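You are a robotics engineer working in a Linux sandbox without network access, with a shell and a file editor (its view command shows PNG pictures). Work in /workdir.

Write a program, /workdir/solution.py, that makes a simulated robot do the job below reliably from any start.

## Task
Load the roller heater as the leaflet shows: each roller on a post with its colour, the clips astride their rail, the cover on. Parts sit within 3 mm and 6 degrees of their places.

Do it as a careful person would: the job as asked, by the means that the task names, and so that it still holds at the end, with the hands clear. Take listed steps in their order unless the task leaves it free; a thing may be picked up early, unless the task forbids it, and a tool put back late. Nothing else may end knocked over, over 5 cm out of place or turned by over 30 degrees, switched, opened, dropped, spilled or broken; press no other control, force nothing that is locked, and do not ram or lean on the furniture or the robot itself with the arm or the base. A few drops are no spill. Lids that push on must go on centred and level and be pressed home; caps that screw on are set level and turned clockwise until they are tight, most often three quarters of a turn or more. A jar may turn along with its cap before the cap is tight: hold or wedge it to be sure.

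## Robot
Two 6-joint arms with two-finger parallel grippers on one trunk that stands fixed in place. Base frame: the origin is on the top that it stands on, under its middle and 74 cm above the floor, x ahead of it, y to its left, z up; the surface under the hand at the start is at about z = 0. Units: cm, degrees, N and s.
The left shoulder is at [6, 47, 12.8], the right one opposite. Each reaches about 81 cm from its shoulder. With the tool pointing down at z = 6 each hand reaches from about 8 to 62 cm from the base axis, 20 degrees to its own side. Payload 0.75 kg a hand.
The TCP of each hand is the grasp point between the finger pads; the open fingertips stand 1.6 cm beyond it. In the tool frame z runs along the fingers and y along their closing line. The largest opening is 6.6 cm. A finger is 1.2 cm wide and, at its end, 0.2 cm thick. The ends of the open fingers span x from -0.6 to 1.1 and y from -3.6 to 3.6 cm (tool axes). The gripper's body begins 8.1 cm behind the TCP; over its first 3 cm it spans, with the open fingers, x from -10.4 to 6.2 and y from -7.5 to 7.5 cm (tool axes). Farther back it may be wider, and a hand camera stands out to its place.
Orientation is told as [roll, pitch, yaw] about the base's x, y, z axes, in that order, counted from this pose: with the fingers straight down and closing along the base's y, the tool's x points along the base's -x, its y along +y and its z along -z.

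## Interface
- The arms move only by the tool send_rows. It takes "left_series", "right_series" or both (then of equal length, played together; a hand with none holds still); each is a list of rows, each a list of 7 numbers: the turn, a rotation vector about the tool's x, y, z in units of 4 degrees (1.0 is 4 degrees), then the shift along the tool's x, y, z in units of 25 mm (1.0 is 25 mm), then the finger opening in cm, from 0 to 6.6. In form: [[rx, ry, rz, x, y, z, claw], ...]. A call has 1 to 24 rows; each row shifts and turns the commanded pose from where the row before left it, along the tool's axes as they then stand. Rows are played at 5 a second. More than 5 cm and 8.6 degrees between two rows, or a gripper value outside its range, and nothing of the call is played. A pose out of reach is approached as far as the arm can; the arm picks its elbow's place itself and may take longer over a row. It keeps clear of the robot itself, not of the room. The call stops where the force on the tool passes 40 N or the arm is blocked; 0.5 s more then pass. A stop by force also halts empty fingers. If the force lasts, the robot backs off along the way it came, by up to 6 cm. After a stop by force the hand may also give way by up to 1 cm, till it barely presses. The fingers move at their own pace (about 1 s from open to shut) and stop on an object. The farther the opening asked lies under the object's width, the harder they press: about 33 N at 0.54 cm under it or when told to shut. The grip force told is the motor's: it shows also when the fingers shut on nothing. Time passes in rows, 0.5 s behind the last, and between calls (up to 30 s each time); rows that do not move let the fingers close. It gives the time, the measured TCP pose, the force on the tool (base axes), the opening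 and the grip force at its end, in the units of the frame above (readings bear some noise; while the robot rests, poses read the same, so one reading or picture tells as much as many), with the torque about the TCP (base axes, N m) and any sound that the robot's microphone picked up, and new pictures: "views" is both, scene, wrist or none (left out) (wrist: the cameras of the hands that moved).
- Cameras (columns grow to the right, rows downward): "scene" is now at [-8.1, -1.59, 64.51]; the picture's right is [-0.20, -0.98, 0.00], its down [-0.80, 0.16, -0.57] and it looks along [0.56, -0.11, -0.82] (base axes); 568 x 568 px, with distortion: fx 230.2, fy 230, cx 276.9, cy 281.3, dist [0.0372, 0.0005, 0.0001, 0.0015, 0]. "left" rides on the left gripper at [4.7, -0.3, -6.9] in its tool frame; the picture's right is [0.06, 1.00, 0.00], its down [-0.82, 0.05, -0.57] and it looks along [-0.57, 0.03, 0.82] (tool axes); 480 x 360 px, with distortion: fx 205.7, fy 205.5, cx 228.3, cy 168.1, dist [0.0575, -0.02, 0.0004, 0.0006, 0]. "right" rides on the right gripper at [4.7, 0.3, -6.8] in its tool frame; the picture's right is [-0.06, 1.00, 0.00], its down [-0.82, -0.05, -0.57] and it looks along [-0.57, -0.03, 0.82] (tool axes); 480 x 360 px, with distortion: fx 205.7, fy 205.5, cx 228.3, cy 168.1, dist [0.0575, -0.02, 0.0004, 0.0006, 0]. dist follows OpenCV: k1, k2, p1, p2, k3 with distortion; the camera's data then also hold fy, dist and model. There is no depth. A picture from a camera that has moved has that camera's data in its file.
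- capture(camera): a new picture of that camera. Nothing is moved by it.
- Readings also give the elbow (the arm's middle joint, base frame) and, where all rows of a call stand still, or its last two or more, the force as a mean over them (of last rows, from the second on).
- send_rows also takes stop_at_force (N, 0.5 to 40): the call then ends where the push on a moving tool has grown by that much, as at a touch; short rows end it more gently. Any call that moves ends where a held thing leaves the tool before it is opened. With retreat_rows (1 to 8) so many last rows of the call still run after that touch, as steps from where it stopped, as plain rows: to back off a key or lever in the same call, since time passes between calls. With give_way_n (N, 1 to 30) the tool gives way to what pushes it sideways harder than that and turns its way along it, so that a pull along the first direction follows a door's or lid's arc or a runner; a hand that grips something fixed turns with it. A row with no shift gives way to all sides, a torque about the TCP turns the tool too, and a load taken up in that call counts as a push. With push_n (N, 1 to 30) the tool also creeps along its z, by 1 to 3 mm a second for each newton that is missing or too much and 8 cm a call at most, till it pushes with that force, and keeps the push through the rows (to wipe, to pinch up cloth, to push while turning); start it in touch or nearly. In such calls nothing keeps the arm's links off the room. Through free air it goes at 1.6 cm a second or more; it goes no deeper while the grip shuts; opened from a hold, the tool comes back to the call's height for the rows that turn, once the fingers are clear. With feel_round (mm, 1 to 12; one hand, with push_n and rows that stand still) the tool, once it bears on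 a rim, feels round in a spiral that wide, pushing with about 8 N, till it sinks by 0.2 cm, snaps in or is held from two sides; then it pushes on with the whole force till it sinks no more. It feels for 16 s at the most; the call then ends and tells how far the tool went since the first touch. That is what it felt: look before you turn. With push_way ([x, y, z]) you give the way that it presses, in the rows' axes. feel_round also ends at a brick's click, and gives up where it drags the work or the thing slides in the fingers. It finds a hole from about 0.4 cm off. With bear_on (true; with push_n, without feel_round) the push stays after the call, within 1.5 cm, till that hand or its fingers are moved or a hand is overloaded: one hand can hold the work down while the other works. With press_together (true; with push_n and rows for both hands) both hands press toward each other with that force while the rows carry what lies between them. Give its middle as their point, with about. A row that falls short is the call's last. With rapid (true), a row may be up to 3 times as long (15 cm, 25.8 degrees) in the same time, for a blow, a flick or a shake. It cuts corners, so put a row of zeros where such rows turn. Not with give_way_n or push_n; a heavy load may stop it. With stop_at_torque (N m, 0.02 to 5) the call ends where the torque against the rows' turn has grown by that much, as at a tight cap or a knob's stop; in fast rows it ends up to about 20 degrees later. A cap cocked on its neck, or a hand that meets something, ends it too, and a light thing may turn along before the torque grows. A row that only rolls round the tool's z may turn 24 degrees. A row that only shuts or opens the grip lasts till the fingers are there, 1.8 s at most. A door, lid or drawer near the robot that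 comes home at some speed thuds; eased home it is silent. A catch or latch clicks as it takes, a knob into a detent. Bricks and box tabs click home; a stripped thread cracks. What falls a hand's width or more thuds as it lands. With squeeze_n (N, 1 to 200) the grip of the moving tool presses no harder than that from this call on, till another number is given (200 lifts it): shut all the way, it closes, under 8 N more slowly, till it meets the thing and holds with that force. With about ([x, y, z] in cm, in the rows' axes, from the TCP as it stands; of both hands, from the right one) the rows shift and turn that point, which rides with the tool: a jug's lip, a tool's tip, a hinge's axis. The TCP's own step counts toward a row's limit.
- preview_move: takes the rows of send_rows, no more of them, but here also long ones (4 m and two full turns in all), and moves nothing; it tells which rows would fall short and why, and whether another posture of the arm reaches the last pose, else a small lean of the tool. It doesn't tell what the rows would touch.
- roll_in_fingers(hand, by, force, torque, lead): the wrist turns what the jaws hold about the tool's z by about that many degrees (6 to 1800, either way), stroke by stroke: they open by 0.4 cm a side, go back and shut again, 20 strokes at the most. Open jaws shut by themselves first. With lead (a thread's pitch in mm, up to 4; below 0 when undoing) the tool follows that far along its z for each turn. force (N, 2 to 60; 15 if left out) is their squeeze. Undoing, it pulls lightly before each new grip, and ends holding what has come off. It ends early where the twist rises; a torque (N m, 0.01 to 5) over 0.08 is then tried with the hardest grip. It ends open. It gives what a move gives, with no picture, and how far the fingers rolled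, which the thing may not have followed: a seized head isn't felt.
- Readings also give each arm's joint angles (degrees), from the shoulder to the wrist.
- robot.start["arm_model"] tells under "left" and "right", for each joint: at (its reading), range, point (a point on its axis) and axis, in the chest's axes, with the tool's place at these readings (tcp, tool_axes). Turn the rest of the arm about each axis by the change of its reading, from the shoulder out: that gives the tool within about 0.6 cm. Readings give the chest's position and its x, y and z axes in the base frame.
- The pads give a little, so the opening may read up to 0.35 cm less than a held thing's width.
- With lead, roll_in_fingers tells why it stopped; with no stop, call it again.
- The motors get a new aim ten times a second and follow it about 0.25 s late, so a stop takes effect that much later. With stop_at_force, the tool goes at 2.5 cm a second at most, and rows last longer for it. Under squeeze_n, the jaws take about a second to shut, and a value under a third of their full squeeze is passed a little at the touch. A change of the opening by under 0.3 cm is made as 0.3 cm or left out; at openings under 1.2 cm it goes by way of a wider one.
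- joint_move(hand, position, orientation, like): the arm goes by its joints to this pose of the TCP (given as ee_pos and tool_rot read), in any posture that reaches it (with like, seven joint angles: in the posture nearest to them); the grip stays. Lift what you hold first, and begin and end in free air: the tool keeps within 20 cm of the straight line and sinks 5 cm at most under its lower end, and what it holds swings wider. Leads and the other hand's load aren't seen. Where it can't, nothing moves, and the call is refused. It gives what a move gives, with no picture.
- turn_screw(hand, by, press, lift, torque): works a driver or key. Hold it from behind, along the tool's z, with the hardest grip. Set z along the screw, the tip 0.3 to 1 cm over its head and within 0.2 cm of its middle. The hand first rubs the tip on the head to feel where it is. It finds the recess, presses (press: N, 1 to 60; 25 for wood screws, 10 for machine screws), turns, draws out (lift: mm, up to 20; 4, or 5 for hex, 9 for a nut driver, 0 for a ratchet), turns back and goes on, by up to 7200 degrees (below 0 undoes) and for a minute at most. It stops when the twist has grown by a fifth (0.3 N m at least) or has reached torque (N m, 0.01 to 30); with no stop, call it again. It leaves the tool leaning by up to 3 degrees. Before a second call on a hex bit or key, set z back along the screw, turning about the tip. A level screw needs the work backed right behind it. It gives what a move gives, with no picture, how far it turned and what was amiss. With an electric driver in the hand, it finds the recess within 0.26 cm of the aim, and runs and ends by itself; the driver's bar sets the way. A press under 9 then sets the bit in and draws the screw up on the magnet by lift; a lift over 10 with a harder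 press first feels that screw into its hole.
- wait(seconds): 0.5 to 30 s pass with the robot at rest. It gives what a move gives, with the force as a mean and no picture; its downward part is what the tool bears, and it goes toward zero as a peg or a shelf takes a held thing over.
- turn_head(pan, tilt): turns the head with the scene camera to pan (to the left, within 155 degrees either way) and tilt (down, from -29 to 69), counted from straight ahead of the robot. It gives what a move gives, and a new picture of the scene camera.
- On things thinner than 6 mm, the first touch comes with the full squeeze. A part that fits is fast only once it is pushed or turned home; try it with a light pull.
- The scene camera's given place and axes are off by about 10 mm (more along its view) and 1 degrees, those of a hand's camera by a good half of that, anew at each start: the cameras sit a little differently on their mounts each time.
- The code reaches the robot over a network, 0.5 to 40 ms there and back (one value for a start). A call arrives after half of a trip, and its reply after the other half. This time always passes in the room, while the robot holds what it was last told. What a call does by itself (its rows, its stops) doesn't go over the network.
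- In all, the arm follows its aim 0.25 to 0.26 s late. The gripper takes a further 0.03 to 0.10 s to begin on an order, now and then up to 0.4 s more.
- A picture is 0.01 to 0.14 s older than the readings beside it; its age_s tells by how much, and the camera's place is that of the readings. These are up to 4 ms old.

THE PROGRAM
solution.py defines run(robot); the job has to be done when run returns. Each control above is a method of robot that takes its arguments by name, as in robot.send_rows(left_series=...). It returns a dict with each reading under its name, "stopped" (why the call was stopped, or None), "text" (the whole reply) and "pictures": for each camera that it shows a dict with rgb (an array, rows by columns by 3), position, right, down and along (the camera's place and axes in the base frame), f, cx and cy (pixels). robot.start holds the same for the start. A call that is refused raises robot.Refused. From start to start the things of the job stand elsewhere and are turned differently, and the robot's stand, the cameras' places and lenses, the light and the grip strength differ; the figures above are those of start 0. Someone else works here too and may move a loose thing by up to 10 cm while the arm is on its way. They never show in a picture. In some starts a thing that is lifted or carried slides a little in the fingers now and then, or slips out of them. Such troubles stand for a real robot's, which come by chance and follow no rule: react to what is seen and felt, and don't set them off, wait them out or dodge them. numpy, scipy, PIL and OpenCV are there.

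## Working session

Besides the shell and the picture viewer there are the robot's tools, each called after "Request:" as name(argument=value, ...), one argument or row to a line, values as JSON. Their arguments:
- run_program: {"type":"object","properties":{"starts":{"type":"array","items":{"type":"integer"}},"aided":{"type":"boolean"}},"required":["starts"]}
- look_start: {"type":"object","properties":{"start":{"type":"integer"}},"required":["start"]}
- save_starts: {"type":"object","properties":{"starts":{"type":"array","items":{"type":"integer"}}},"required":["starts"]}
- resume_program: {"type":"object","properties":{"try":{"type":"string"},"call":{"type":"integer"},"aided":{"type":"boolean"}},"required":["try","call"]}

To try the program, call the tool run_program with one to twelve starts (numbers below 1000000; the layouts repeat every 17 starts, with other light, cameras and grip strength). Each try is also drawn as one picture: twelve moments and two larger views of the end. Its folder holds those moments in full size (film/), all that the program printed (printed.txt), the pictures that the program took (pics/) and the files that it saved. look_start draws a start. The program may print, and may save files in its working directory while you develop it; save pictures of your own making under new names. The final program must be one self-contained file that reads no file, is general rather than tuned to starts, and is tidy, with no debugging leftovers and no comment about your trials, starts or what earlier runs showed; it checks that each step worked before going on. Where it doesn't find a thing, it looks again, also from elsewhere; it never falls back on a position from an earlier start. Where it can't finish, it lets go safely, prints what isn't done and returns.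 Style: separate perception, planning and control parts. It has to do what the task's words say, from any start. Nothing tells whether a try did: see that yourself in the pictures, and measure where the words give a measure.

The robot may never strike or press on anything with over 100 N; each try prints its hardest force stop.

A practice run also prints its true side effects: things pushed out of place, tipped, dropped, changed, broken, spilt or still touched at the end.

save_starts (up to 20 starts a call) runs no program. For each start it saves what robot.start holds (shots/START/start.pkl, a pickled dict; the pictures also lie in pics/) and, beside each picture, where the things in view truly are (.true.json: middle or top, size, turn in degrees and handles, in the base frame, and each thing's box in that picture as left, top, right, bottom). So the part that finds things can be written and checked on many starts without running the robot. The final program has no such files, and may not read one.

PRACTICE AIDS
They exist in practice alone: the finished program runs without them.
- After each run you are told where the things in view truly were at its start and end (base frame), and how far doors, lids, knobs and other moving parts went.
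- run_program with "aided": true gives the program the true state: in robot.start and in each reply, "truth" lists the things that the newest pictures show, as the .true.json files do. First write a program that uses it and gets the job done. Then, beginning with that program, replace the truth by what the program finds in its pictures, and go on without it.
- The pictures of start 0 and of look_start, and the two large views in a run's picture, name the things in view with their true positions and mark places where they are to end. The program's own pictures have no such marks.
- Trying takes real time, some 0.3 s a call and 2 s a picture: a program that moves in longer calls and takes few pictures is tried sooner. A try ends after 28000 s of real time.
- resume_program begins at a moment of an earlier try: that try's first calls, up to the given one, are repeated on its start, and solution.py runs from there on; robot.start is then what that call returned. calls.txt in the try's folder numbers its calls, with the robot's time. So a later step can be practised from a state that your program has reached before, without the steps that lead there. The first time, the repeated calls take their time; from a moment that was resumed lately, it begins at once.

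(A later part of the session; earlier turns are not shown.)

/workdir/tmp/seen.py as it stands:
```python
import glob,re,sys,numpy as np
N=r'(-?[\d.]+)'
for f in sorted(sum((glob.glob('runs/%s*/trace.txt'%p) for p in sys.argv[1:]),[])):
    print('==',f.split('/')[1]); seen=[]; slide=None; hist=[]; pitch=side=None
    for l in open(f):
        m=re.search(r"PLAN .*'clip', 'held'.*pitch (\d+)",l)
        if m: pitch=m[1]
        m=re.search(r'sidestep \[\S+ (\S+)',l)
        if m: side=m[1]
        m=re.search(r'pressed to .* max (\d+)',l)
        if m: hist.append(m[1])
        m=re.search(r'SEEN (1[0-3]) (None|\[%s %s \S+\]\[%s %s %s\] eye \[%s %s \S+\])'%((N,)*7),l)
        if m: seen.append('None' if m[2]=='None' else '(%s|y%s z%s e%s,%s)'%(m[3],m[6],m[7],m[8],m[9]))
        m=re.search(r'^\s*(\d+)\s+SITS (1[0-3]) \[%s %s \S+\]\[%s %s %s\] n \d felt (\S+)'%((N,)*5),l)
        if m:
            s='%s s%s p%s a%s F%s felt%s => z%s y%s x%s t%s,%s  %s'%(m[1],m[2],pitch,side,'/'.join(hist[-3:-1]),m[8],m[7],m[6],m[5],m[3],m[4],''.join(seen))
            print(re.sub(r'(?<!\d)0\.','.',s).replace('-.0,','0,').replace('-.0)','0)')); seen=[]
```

```bash
cd /workdir && python3 tmp/seen.py 045; ls; ls dev tmp | head -100
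```

```text
== 045_start128
617 s13 p0 a.02 F16/16 felt-.0 => z.02 y.07 x-.03 t-.1,1.2  (-.3|y-.03 z.44 e0,-.3)(-1.0|y-.01 z-.07 e-.6,.3)
672 s12 p0 a.02 F11/11 felt-.06 => z-.25 y.17 x-.01 t.4,.8  (1.0|y.01 z.52 e0,-.3)(1.2|y.12 z-.14 e-.7,-.2)
728 s10 p16 a.05 F14/14 felt-.1 => z-.07 y.06 x.03 t.1,.6  (.2|y.02 z.06 e0,-.4)(-.2|y.04 z-.05 e.6,.1)
780 s11 p24 a-.07 F12/29 felt.53 => z.58 y-.07 x.01 t-2.8,-.6  (1.3|y.02 z.80 e-.1,-.5)(-4.6|y-.20 z.61 e.7,.0)
863 s11 p0 a.09 F10/11 felt-.01 => z.00 y.10 x-.03 t-.1,.4  (1.2|y.12 z.28 e0,-.3)(-.6|y.04 z.03 e-.7,0)
== 045_start129
471 s13 p24 a.07 F14/14 felt-.04 => z-.10 y.10 x-.01 t-.7,.5  (.2|y.08 z.00 e0,-.5)(-1.6|y.08 z-.12 e-.5,-.4)
530 s12 p16 a.05 F8/17 felt-.04 => z-.19 y.11 x-.01 t-.4,.3  (-.1|y-.04 z.21 e0,-.4)(-.0|y.08 z-.13 e-.7,-.2)
614 s10 p8 a.04 F7/7 felt.09 => z-.00 y.05 x-.02 t-2.6,1.0  (-1.8|y-.00 z.23 e0,-.3)(-3.6|y.00 z.02 e-.5,-.4)
697 s11 p24 a-.07 F7/8 felt-.03 => z-.02 y.08 x.04 t.2,-1.0  (3.5|y.09 z.27 e.0,-.4)(-.3|y.03 z.06 e.7,0)
== 045_start130
523 s13 p0 a.02 F13/13 felt.13 => z-.02 y.06 x.04 t-3.6,-1.6  (-3.7|y-.00 z.33 e-.1,-.2)(-3.1|y.05 z.02 e.6,0)
570 s12 p8 a.04 F10/10 felt-.08 => z-.11 y.10 x.00 t-.7,-1.1  (.1|y.03 z.13 e-.1,-.3)(-1.1|y.10 z.03 e.6,0)
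622 s11 p0 a.02 F9/16 felt.03 => z-.06 y.08 x.02 t-1.8,-1.7  (-1.1|y.06 z.12 e-.1,-.2)(-2.2|y.06 z.05 e.6,0)
681 s10 p24 a.07 F22/27 felt.24 => z.23 y-.02 x.03 t-2.1,-1.1  (-1.9|y-.08 z.38 e-.1,-.4)(-3.0|y-.06 z.33 e.6,0)
== 045_start131
577 s13 p0 a.02 F8/8 felt.11 => z-.01 y.13 x-.07 t.6,1.4  (1.7|y.15 z.21 e0,-.2)(-1.3|y.01 z-.12 e-.6,.1)
633 s12 p8 a.04 F14/18 felt-.01 => z-.13 y.13 x-.01 t-1.6,1.1  (-.6|y.02 z.45 e0,-.2)(-1.4|y.11 z-.04 e-.7,-.1)
702 s11 p0 a.02 F12/12 felt.04 => z-.07 y.08 x-.00 t.2,.8  (1.9|y.11 z.21 e0,-.2)(-.6|y.03 z-.02 e-.6,0)
781 s10 p8 a.04 F8/8 felt.04 => z-.03 y.05 x.05 t-2.9,-.1  (-2.6|y-.03 z.46 e0,-.2)(-4.2|y-.00 z.12 e.6,.0)
== 045_start132
556 s10 p16 a-.05 F6/9 felt-.04 => z-.06 y-.01 x-.04 t.3,.3  (.2|y-.05 z.07 e0,-.4)(.1|y-.04 z.04 e-.6,0)
612 s11 p16 a-.05 F10/10 felt.04 => z-.06 y.08 x.02 t-1.5,-.4  (-.0|y-.04 z.36 e-.1,-.4)(-1.7|y.04 z.05 e.7,-.1)
868 s12 p8 a-.04 F14/16 felt.06 => z-.00 y.07 x.05 t-1.8,-1.9  (-1.5|y-.00 z.28 e0,-.3)(-1.7|y.05 z.10 e.6,.0)
946 s13 p8 a-.04 F9/9 felt.06 => z-.00 y.10 x-.02 t-1.1,-1.0  (-1.5|y-.03 z.28 e0,-.3)(-1.1|y.04 z.29 e-.7,-.2)
== 045_start133
479 s13 p16 a.05 F3/8 felt-.15 => z-.10 y.06 x-.01 t-.1,.8  (-.1|y-.01 z.04 e0,-.4)(-.6|y.02 z-.03 e-.5,-.3)
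540 s12 p16 a.05 F16/20 felt.56 => z.43 y-.00 x.01 t-2.5,-.0  (-2.6|y-.19 z.86 e.0,-.4)(.5|y.11 z.34 e-.7,-.1)
627 s12 p16 a.09 F15/18 felt-.02 => z-.11 y.02 x-.02 t-1.7,1.0  (.3|y-.12 z.43 e.0,-.4)(-.5|y.04 z-.08 e-.7,-.1)
685 s11 p8 a.04 F22/15 feltNone => z-.02 y.05 x.03 t-.8,-.7  (-.9|y-.05 z.27 e.0,-.3)(-2.1|y.02 z.10 e-.6,0)
771 s10 p8 a.04 F16/18 felt.01 => z-.02 y.00 x-.06 t-2.6,2.2  (-1.5|y-.05 z.26 e.0,-.3)(-3.7|y-.07 z.03 e-.5,-.3)
== 045_start134
471 s13 p0 a.02 F17/17 felt-.02 => z-.05 y.01 x.01 t.2,-.7  (.3|y.00 z.09 e0,-.3)(.4|y-.01 z.05 e.6,.0)
527 s12 p0 a.02 F10/10 felt-.01 => z-.07 y.08 x.00 t-.1,-1.0  (-.2|y-.01 z.24 e-.1,-.3)(-.1|y.08 z-.01 e.6,.0)
581 s11 p0 a.02 F10/11 felt.08 => z-.02 y.04 x-.00 t-.1,-.7  (1.5|y.00 z.38 e-.1,-.3)(-.8|y-.00 z-.00 e.7,.1)
635 s10 p8 a.04 F12/20 felt.01 => z.06 y.08 x.02 t.8,1.0  (1.0|y-.03 z.43 e-.1,-.3)(.1|y.03 z.04 e.7,.1)
== 045_start135
492 s13 p0 a.02 F14/14 felt.11 => z.02 y.01 x.02 t-4.3,-.1  (-4.0|y-.01 z.24 e0,-.2)(-5.1|y-.03 z.05 e.6,.0)
542 s12 p8 a.04 F15/15 felt-.12 => z-.05 y.11 x.01 t-1.2,.6  (-2.1|y.07 z.09 e0,-.3)(-1.4|y.08 z-.09 e.6,.1)
587 s10 p16 a.05 F14/15 felt.17 => z.17 y.03 x.02 t-1.6,-.7  (-2.1|y-.01 z.24 e0,-.4)(-1.1|y.04 z.28 e.6,.1)
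660 s11 p0 a.02 F9/9 felt.07 => z.02 y.13 x.05 t.8,-.9  (6.7|y.31 z.44 e0,-.2)(-1.2|y-.01 z.02 e.6,.1)
== 045_start136
618 s10 p0 a-.02 F16/18 felt-.03 => z-.10 y.02 x.02 t.9,-1.1  (.4|y-.02 z-.00 e.0,-.3)(.8|y.03 z-.07 e.5,.3)
677 s11 p8 a-.04 F12/12 felt-.11 => z-.06 y.05 x-.03 t-.2,.4  (.2|y-.06 z.26 e0,-.3)(-1.0|y.04 z-.03 e.6,.0)
732 s12 p0 a-.02 F17/17 felt.04 => z-.02 y.12 x.03 t-.2,-.5  (-.1|y.10 z.19 e.0,-.2)(-.7|y.04 z-.21 e.6,.2)
786 s13 p8 a-.04 F11/12 felt-.06 => z-.11 y.09 x.02 t-.7,-1.7  (-.4|y-.05 z.39 e.0,-.3)(-.5|y.07 z-.09 e.6,-.4)
dev
pics
runs
shots
solution.py
src
start0
tmp
dev:
bias.py
build.sh
cam.py
cmp.py
e7.py
e8.py
e9.py
ed.py
fit0.py
force.py
fs.py
grab.py
joints.py
lagdata.py
load.py
mkat.py
mkresume.py
mont.py
plot.py
raw.py
replay.py
show.py
t.sh
tr.py
trace.py
tx.sh
xlib.py

tmp:
a.png
a.txt
a1.py
a2.py
args_018_start46_133.pkl
args_018_start47_469.pkl
args_039_start102_639.pkl
args_039_start102_663.pkl
args_040_start110_11.pkl
args_040_start110_13.pkl
args_040_start110_15.pkl
args_040_start110_17.pkl
args_040_start110_3.pkl
args_040_start110_7.pkl
args_040_start110_9.pkl
ask.py
b.png
b.txt
b1.log
ba.pkl
ba.py
bare1.py
bare2.py
bare3.py
bare_038_start94.pkl
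bare_039_start104.pkl
bare_040_start112.pkl
bare_040_start116.pkl
bare_042_start125.pkl
bare_044_start120.pkl
bare_044_start124.pkl
bare_044_start127.pkl
c1.py
c2.py
clip.py
clips_018_start39.pkl
clips_018_start42.pkl
clips_018_start44.pkl
clips_018_start46.pkl
clips_018_start47.pkl
clips_024_start56.pkl
clips_024_start61.pkl
clips_024_start64.pkl
clips_024_start65.pkl
clips_032_start61.pkl
cov.py
e.py
e1.py
e2.py
e3.py
e4.py
f1.npy
f1.py
f2.png
f2.py
f3.py
f4.py
f5.py
f6.py
felt.py
fing.pkl
fing.py
fing2.py
g1.pkl
g1.py
g2.py
g3.py
g4.py
g5.py
h1.py
```

```bash
cd /workdir && cat src/80_arm.py src/30_things.py
```

```text
# =============================================================================
# Control
# =============================================================================

FIRM, SQUEEZE = 26.0, 28.0  # the hardest push and the grip, in newtons


class Setback(Exception):
    """A step did not work; the job takes stock before it goes on."""


def waypoints(start, end):
    """Poses from start to end, each within one row's limits of the one before."""
    change = to_twist(inverse(start) @ end)
    count = int(max(np.degrees(np.linalg.norm(change[:3])) / 8.2, np.linalg.norm(change[3:]) / 4.5)) + 1
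    return [start @ from_twist(change * (k + 1) / count) for k in range(count)]


def row(start, end, opening):
    step = to_twist(inverse(start) @ end)
    return np.r_[np.degrees(step[:3]) / 4, step[3:] / 2.5, opening].tolist()


class Arm:
    """Brings one hand to true poses, learning on the way by how much each joint trails its command.

    The bias corrects the sag and the friction that are expected, and is learnt in free air. In
    contact the soft joints serve as springs: thrust is the deflection that gives the push, and
    strain makes up for the rest of their lag but fades, so that the hand follows a guide.
    For the finest work the other joints are locked, and only the shoulder's lift and the wrist move.
    """

    FINE, COARSE = [1, 3, 4], [0, 2, 5]
    GAIN = np.array([0.7, 0.9, 0.7, 0.7, 0.7, 0.7])
    COMPLIANCE = 32.8 / np.array([80, 250, 250, 45, 45, 10])  # degrees that a joint gives way, per N cm / degree

    def __init__(self, robot, hand):
        self.robot, self.hand, self.opening = robot, hand, FULLY_OPEN
        reading = read_tool_pose(robot.start, hand)
        self.model = HandModel(hand, inverse(reading) @ read_camera_pose(robot.start["pictures"][hand]))
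        self.read(robot.start)
        self.goal, self.heading, self.bias, self.drags = self.tool, np.zeros(6), np.zeros((2, 6)), [5.0]
        self.command = forward_kinematics(hand, self.q + self.trail())
        self.unload()

    @property
    def tool(self):
        return self.model.tool(self.q)

    @property
    def load(self):
        """What bears the hand up, beyond the friction that the readings show on the way down."""
        return self.force[2] - np.median(self.drags[-9:])

    def read(self, reply):
        self.reading, self.q = reply, inverse_kinematics(self.hand, read_tool_pose(reply, self.hand))
        self.width, self.force = reply[self.hand + "_gripper_width"], np.array(reply[self.hand + "_wrist_force"])

    def unload(self):
        self.thrust, self.strain, self.pushes, self.locked = np.zeros(6), np.zeros(6), [0.0], None

    def lock(self, tool, point):
        """Keep the coarse joints as they are in that pose: their jerks would throw the point aside."""
        self.locked = self.model.joints(within_reach(self.model, tool, apply(tool, point)))
        self.heading[self.COARSE] = 0, 0.4, 0

    def slopes(self, point):
        """How that point of the tool moves with a degree of each joint."""
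        return np.array([apply(self.model.tool(self.q + step) - self.tool, point) for step in np.eye(6)])

    def attainable(self, goal, point):
        """The goal, leant about that point of the tool where reach is short or joints are locked."""
        target = apply(goal, point)
        if self.locked is None:
            return within_reach(self.model, goal, target)
        q, slopes = self.locked.copy(), self.slopes(point)[self.FINE]
        for _ in range(4):
            q[self.FINE] += np.linalg.solve(slopes.T, target - apply(self.model.tool(q), point))
        return self.model.tool(q)

    def trail(self):
        """By how much the joints trail through weight and friction."""
        reach = np.linalg.norm(self.goal[:2, 3] - shoulder(self.hand)[:2])
        sag, friction = self.bias + [[0, 0.25 - 0.035 * reach, -0.6, 0, -0.25, 0],
                                     [0.12, 0.42 + 0.014 * reach, 0.5, 0.1, 0.24, 0.15]]
        return sag + self.heading * friction

    def learn(self, lag):
        self.bias = self.bias + lag / 2 * [np.ones(6), self.heading]

    def play(self, commands, **options):
        """Send commanded poses as rows."""
        path = [self.command]
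        for command in commands:
            path += waypoints(path[-1], command)
        for first in range(0, len(path) - 1, 24):
            piece = path[first:first + 25]
            rows = [row(start, end, self.opening) for start, end in zip(piece, piece[1:])]
            reply = self.robot.send_rows(**{self.hand + "_series": rows}, **options)
            self.command = piece[-1]
            self.read(reply)
            if reply["stopped"] or "out of reach" in reply["text"]:
                self.resume_from(reply)
        astray = to_twist(inverse(self.command) @ read_tool_pose(reply, self.hand))
        if np.linalg.norm(astray[:3]) > np.radians(12) or np.linalg.norm(astray[3:]) > 7:
            self.resume_from(reply)
        return reply

    def resume_from(self, reply):
        self.command, self.goal, self.bias = read_tool_pose(reply, self.hand), self.tool, np.zeros((2, 6))
        self.unload()
        raise Setback(f"the {self.hand} arm stopped short: {reply['stopped'] or 'out of reach'}")

    def set_joints(self, command):
        """Send a nearby commanded pose as a joint move, which holds its aim better than a row. Tells if it went."""
        angles = Rotation.from_matrix(command[:3, :3] @ TOOL_DOWN).as_euler("xyz", degrees=True)
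        like = np.insert(inverse_kinematics(self.hand, command), 2, 0)
        try:
            reply = self.robot.joint_move(hand=self.hand, position=command[:3, 3].tolist(),
                                          orientation=angles.tolist(), like=like.tolist())
        except self.robot.Refused:
            return False
        self.command = command
        self.read(reply)
        if reply["stopped"]:
            self.resume_from(reply)
        return True

    def settle(self):
        """Command the very pose that is read: at the start and after a stop the command is known only roughly."""
        if self.set_joints(read_tool_pose(self.reading, self.hand)):
            self.goal = self.tool

    def follow(self, goals, point):
        """Move that point of the tool through true poses. Returns the joints' lag."""
        commands, wanted = [], self.q
        for goal in goals:
            self.goal = self.attainable(goal, point)
            last, wanted = wanted, self.model.joints(self.goal)
            self.heading = np.clip(self.heading + 8 * (wanted - last), -1, 1)
            commands.append(forward_kinematics(self.hand, wanted + self.trail() + self.thrust + self.strain))
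        if self.locked is None or not self.set_joints(commands[-1]):
            self.play(commands)
        return self.GAIN * (wanted - self.q)

    def miss(self, goal, point):
        """The shift that would bring that point of the tool to where the goal has it."""
        return apply(goal, point) - apply(self.tool, point)

    def travel(self, goal, point=np.zeros(3)):
        """Swing over to a pose that is clear of everything."""
        self.bias = np.zeros((2, 6))
        self.learn(0.5 * self.follow(swing(self.model, self.goal, self.attainable(goal, point)), point))

    def lower(self, goal, point, within=0.15, way_up=Z):
        """Come down on the goal through free air, or until the hand meets something. Returns the height left."""
        for _ in range(16):
            height = -self.miss(goal, point)[2]
            if height < within:
                break
            step = min(height, max(0.7, 0.55 * (height - 0.5)))
            lag = self.follow([shifted(goal, (height - step) * way_up)], point)
            if self.load > 6:
                break
            self.learn(lag)
            if height + self.miss(goal, point)[2] > 0.45:
                self.drags.append(max(self.force[2], self.drags[0]))
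        return -self.miss(goal, point)[2]

    def creep(self, goal, point):
        """Come down the last of the way in short steps, each only while that point is right over its place."""
        for _ in range(14):
            miss = self.miss(goal, point)
            if -miss[2] < 0.12:
                break
            step = 0.35 if np.linalg.norm(miss[:2]) < 0.08 else 0.0
            lag = self.follow([shifted(goal, max(-miss[2] - step, 0) * Z)], point)
            if self.load > 6:
                break
            self.learn(0.7 * lag)

    def press(self, goal, point, force):
        """Go down toward the goal along a guide, until it takes that force. Returns the height left."""
        slopes = self.slopes(point)[:, 2]
        give = self.COMPLIANCE * slopes
        high, low = (self.model.joints(self.attainable(shifted(goal, rise * Z), point)) for rise in (0.1, 0))
        for _ in range(40):
            height, push = -self.miss(goal, point)[2], self.pushes[-1]
            if height < 0.12 or push > force or push > 15 and np.linalg.norm(self.force) > 36:
                break
            stride = np.interp(push, (2, 7), (0.7, 0.25)) if self.locked is None else 0.25
            target = shifted(goal, max(height - stride, 0) * Z)
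            lag = self.follow([target], point)
            short = -self.miss(target, point)[2]
            self.pushes.append(max(push + 1.2 * short / (slopes @ give), 0))
            self.thrust = -self.pushes[-1] * give
            self.strain = 0.7 * self.strain + lag + self.GAIN * 10 * (high - low) * short
        return -self.miss(goal, point)[2]

    def relax(self):
        """Stop pressing or pulling, and stay where the hand has got to, without springing back."""
        self.goal, self.heading = self.tool, 0.6 * self.heading
        self.unload()
        self.follow([self.goal], np.zeros(3))

    def rock_up(self, goal, point, axis):
        """Work a tight part up toward the goal by rocking it about that point. Returns the height left.

        A plain pull would lift the light thing that the part sits on. Near the goal the pull is
        eased, so that the hand gets there only once that thing no longer hangs on the part.
        """
        rolls = [Rotation.from_rotvec(np.radians(angle) * axis).as_matrix() for angle in (2.5, *5 * (5, 0, -5, 0))]
        pull = 0.9
        for _ in range(24):
            height = self.miss(goal, point)[2]
            if height < 0:
                break
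            pulled = shifted(goal, min(pull - height, 0.45) * Z)
            self.follow([turned_about(pulled, R, apply(pulled, point)) for R in rolls], point)
            left = self.miss(goal, point)[2]
            self.strain += self.GAIN * (self.model.joints(shifted(goal, -left * Z)) - self.q)
            pull = np.clip(pull + 0.2 - (height - left), 0.6, 1.8)
        self.relax()
        return self.miss(goal, point)[2]

    def rise(self, height, point=np.zeros(3)):
        """Go straight up, gently at first, until that point of the tool is at the height."""
        start = self.goal
        self.unload()
        for _ in range(3):
            low = apply(self.tool, point)[2]
            if low > height - 0.5:
                return
            heights = np.r_[low + 0.1, low + 0.35, np.linspace(low, height, int((height - low) / 1.2) + 2)[1:]]
            self.learn(self.follow([shifted(start, rise * Z) for rise in heights - apply(start, point)[2]], point))

    def set_fingers(self, opening):
        self.opening = min(opening, FULLY_OPEN)
        self.play([self.command] * 2, squeeze_n=SQUEEZE)

    def picture(self):
        return self.play([self.command], views="wrist")["pictures"][self.hand]

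    def look(self):
        picture = self.picture()
        return self.model.view(picture, self.q, self.width)


# ---- The things of the job --------------------------------------------------
# Each has its origin in the middle of its foot. The heater's x points to the clip rail,
# a clip's x runs across its rail, and the cover's x runs along its handle.

RIM_TOP, DECK_TOP, RAIL_TOP, POST_TOP = 4.3, 5.0, 7.2, 9.6
RAIL_X, ROLLER_HEIGHT, CLIP_SHOULDER, COVER_TOP = 10.4, 6.2, 2.24, 8.2
POST_RADIUS = {PURPLE: 1.0, PINK: 0.72, GREEN: 0.47}


def roller_shape(colour, radius):
    shape, low, high, top = Shape(), 0.53, ROLLER_HEIGHT - 0.55, ROLLER_HEIGHT
    shape.cylinder(0, 0, 0, low, 0.97 * radius, WHITE)
    shape.cylinder(0, 0, low, high, 0.98 * radius, colour)
    shape.cylinder(0, 0, high, top, radius, WHITE)
    shape.cylinder(0, 0, top, top + 0.01, 0.484 * radius, colour)
    shape.circle(top * Z, 0.484 * radius, 32, 0 * Z, colour)
    shape.circle(top * Z, radius, 28, Z, WHITE, beyond=[NOTHING])
    shape.circle(high * Z, radius, 40, 0 * Z, WHITE, beyond=[colour])
    shape.circle(low * Z, 0.98 * radius, 40, 0 * Z, colour)
    shape.flanks(0, 0, low + 0.2, high - 0.3, 0.98 * radius, 16, colour)
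    return shape.finish()


def clip_shape():
    shape = Shape()

    def slab(a, b, half_thick, half_long, y=0.0):
        a, b = np.array([a[0], y, a[1]]), np.array([b[0], y, b[1]])
        along = unit(b - a)
        shape.box((a + b) / 2, (np.linalg.norm(b - a) / 2 + 0.12, half_long, half_thick), YELLOW, spacing=0.24,
                  R=np.c_[along, Y, np.cross(along, Y)])

    slab((-0.49, 2.53), (0.49, 2.53), 0.16, 1.2)
    for s in (-1, 1):
        slab((s * 0.49, 2.53), (s * 1.06, 1.71), 0.16, 1.2)
        slab((s * 1.06, 1.71), (s * 1.06, 0.89), 0.16, 1.2)
        slab((s * 0.45, 2.63), (s * 0.8, 3.72), 0.125, 0.79)
        for y in np.linspace(-0.99, 0.99, 4):
            slab((s * 1.06, 0.89), (s * 0.57, 0.19), 0.16, 0.21, y)
    return shape.finish()


def cover_shape():
    shape = Shape()
    shape.box((0, 0, COVER_TOP + 1.0), (3.52, 0.78, 1.0), MAROON, spacing=0.21, rounding=0.21)
    half, wall, top = np.array([13.22, 7.2, 0]), 0.14, 8.07 * Z
    for out in (X, Y, -X, -Y):
        along = np.cross(Z, out)
        middle, reach = out * half, along * (half - 0.5)
        shape.box(middle + (top - wall * out) / 2, np.abs(along * half + (top + wall * out) / 2), CLEAR)
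        for offset, faces in ((top, (out, Z)), (0, (out, -Z)), (-wall * out, (-out, -Z))):
            shape.line(middle + offset - reach, middle + offset + reach, int(np.abs(reach).sum() / 0.25), *faces, CLEAR)
    return shape.finish()


Grasp = namedtuple("Grasp", "tool pinch width makeshift")
ALL_ROUND = range(-175, 180, 10)


def grasps(width, depth, height, yaw=0, pitches=(0, 8, 16, 24)):
    """Tool poses in a part's frame that pinch it at that height, that far from the TCP along the fingers.

    Grasps from all round are makeshift: they serve only to put the part down somewhere else.
    """
    pinch, tools = np.array([0.28, 0, depth]), [tool_pose((0, 0, 0), yaw, pitch) for pitch in pitches]
    return [Grasp(shifted(tool, height * Z - apply(tool, pinch)), pinch, width, pitches is ALL_ROUND) for tool in tools]


class Kind:
    """A sort of part.

    blocks      its bulk, as (half x, half y, radius, top) of rounded prisms
    entry       the height over its seat at which it meets its post, rail or deck
    rests       the ways that it can lie on the table, other than upright
    resistance  the force that it may take to get past the entry
    press       the force that presses it home, beyond what it takes to slide
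    lean        the tilt on its seat beyond which it is set right
    easy        the hand's tilt at its seat that costs 1 in a plan
    shows_at    about the height of its coloured middle, however it has fallen
    turns       the turns about its axis that leave it as it is
    """

    def __init__(self, name, stuff, shape, blocks, grasps, entry, rests=(), resistance=7, press=6, lean=3.5, easy=35):
        self.name, self.stuff, self.shape, self.blocks = name, stuff, shape, np.array(blocks, float)
        self.grasps, self.entry, self.lean, self.easy = grasps, entry, lean, easy
        self.resistance, self.press = resistance, press
        self.round, self.shows_at = not self.blocks[:, :2].any(), 1.3 if rests else shape.middle[2]
        self.turns = np.array([upright(0, 0, 0, angle) for angle in range(0, 360, 10 if self.round else 180)])
        lying = [pose(R, -R @ shape.middle) for R in rests]
        self.rests = [shifted(T, -self.span(T)[0] * Z) for T in lying]

    def corners(self, place):
        """Points that mark out the part's bulk."""
        ring = np.array([turn(2, angle)[:, 0] for angle in range(0, 360, 30)])
        bulk = [np.sign(ring.round(3)) * [half_x, half_y, 0] + radius * ring + z * Z
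                for (half_x, half_y, radius, top), low in zip(self.blocks, (0, self.blocks[0, 3])) for z in (low, top)]
        return apply(place, np.concatenate(bulk))

    def span(self, place):
        """The heights of the part's lowest and highest points."""
        heights = self.corners(place)[:, 2]
        return heights.min(), heights.max()


def roller_kind(name, colour, radius):
    width, height = 2 * radius - 0.17, ROLLER_HEIGHT - 2.1
    return Kind(name, colour, roller_shape(colour, radius), [(0, 0, radius, ROLLER_HEIGHT)],
                grasps(width, 1.7, height) + grasps(width, 1.15, height, 0, ALL_ROUND), POST_TOP - DECK_TOP,
                rests=[turn(1, 90)])


ROLLERS = LARGE, MEDIUM, SMALL = (roller_kind("large purple roller", PURPLE, 1.85),
                                  roller_kind("medium pink roller", PINK, 1.415),
                                  roller_kind("small green roller", GREEN, 1.125))
CLIP = Kind("clip", YELLOW, clip_shape(), [(1.22, 1.2, 0, 2.4), (0.95, 0.8, 0, 3.85)],
            grasps(1.65, 0.42, 3.8, 90) + grasps(2.3, 1.2, 2.25, 0, ALL_ROUND) + grasps(2.3, 1.4, 1.45, 90, ALL_ROUND),
            RAIL_TOP - DECK_TOP, rests=[turn(0, 90), turn(1, 98)], resistance=26, press=9, lean=4.5, easy=18)
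COVER = Kind("cover", MAROON, cover_shape(), [(13.3, 7.3, 0, COVER_TOP), (3.5, 0.8, 0, COVER_TOP + 2)],
             grasps(1.45, 1.1, COVER_TOP + 1.1), DECK_TOP - RIM_TOP, lean=1.2)
KINDS = (*ROLLERS, CLIP, COVER)  # in the leaflet's order

# What goes where, in the heater's frame.
SLOTS = ([(LARGE, upright(-10.2 + 5.0 * k, 3.5, DECK_TOP)) for k in range(4)]
         + [(MEDIUM, upright(-10.6 + 3.8 * k, -3.8, DECK_TOP)) for k in range(3)]
         + [(SMALL, upright(0.5 + 3.1 * k, -3.8, DECK_TOP)) for k in range(3)]
         + [(CLIP, upright(RAIL_X, -4.5 + 3.0 * k, DECK_TOP)) for k in range(4)]
         + [(COVER, upright(0, 0, RIM_TOP))])


@functools.lru_cache(maxsize=4)
def heater_shape(loaded=frozenset()):
    shape = Shape()
    shape.box((0, 0, RIM_TOP / 2), (13.5, 7.5, RIM_TOP / 2), WHITE)
    shape.box((0, 0, (RIM_TOP + DECK_TOP) / 2), (12.9, 6.9, (DECK_TOP - RIM_TOP) / 2), DARK, spacing=0.45,
              rounding=0.26, beyond=[NOTHING, WHITE])
    shape.box((RAIL_X, 0, (DECK_TOP + RAIL_TOP) / 2), (0.26, 6.1, (RAIL_TOP - DECK_TOP) / 2 - 0.02), WHITE,
              spacing=0.45, rounding=0.05, beyond=[DARK])
    for k in range(-2, 3):
        shape.box((RAIL_X, 3.02 * k, DECK_TOP + 0.4), (0.79, 0.145, 0.4), WHITE, spacing=0.2, rounding=0.05,
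                  beyond=[DARK])
    for slot, (kind, seat) in enumerate(SLOTS):
        x, y, z = seat[:3, 3]
        if kind.round and slot in loaded:
            for _, _, low, high, radius, stuff in kind.shape.cylinders.T:
                shape.cylinder(x, y, z + low, z + high, radius + 0.1 * (low < ROLLER_HEIGHT), stuff)
            shape.circle((x, y, z + ROLLER_HEIGHT), -radius, 12, 0 * Z, WHITE, slack=0.2)  # the rim's inner edge
        elif kind.round:
            ring, post = kind.blocks[0, 2] + 0.16, POST_RADIUS[kind.stuff]
            shape.cylinder(x, y, z, z + 0.02, ring, kind.stuff)
            shape.cylinder(x, y, z, POST_TOP, post + 0.03, METAL)
            shape.circle(seat[:3, 3] + 0.02 * Z, ring, 28, 0 * Z, kind.stuff, beyond=[DARK])
            shape.flanks(x, y, z + 2.5, POST_TOP - 0.7, post, 4, METAL, beyond=[DARK])
        elif kind is CLIP and slot in loaded:
            for half_x, half_y, _, top in kind.blocks:
                shape.box((x, y, z + top / 2), (half_x + 0.1, half_y + 0.1, top / 2), YELLOW)
    return shape.finish()


# ---- The hand ---------------------------------------------------------------

TIP_NEAR, TIP_FAR = np.array([0.81, 0.03, 1.78]), np.array([-0.18, 0.0, 1.69])
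OUTER_EDGE, INNER_EDGE = np.array([0.188, 0.483, -1.0]), np.array([-0.369, 0.103, -1.0])


def on_finger(points, side, opening):
    return (np.asarray(points) + opening / 2 * Y) * [1, side, 1]


def finger_shape(opening):
    """The edges of both fingers that the hand's camera sees."""
    shape = Shape()
    for side in (-1, 1):
        near, far, outer, inner = on_finger([TIP_NEAR, TIP_FAR, TIP_NEAR + 3 * OUTER_EDGE,
                                             TIP_FAR + 3.7 * INNER_EDGE], side, opening)
        shape.line(near, outer, 20, X + Z, X + Z, DARK)
        shape.line(near, far, 7, -side * Y, -side * Y, DARK)
        shape.line(far, inner, 24, -side * Y - X, -side * Y - X, DARK)
    return shape.finish()


def finger_outline(side, opening):
    """A polygon round all that one finger may hide from the hand's camera."""
    knee, root = TIP_NEAR + 3.9 * OUTER_EDGE, TIP_FAR + 10.5 * INNER_EDGE
    return on_finger([root, TIP_FAR, TIP_NEAR, knee, knee + [0.3, 14, 0], root + 14 * Y], side, opening)


# Points a little outside the hand's body, for clearance checks: the fingers' rail, the camera, a bracket, the wrist.
HAND_BODY = np.array([*itertools.product((-2.6, 2.6), np.linspace(-7.8, 7.8, 7), [-6.7]),
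                      *((x, y, z) for x, z in ((4.0, -7.0), (5.6, -6.3), (6.8, -7.6)) for y in (-1.2, 1.2)),
                      *((x, y, z) for x, z in ((-6, -10), (-10.9, -8.7), (-12.5, -11.2)) for y in (-2.6, 0, 2.6)),
                      *itertools.product((-4, 4), (-3.5, 3.5), (-12, -17, -22))])


@functools.lru_cache(maxsize=None)
def hand_points(opening):
    """Points on the fingers and round the hand's body."""
    points = list(HAND_BODY)
    for back, side in itertools.product((0, 0.6, 1.2, 1.8, 2.4, 3, 3.6, 4.4, 5.2, 6, 7.5), (-1, 1)):
        xs = np.linspace(max(TIP_FAR[0] - 0.4 * back, -2.6), min(TIP_NEAR[0] + 0.05 * back * (back + 1), 2.7), 3)
        ys = (back * INNER_EDGE[1], min(0.12 + 0.44 * back, 2.7))
        points += [on_finger((x, y, 1.75 - back), side, opening) for x in xs for y in ys]
    return np.array(points)
```

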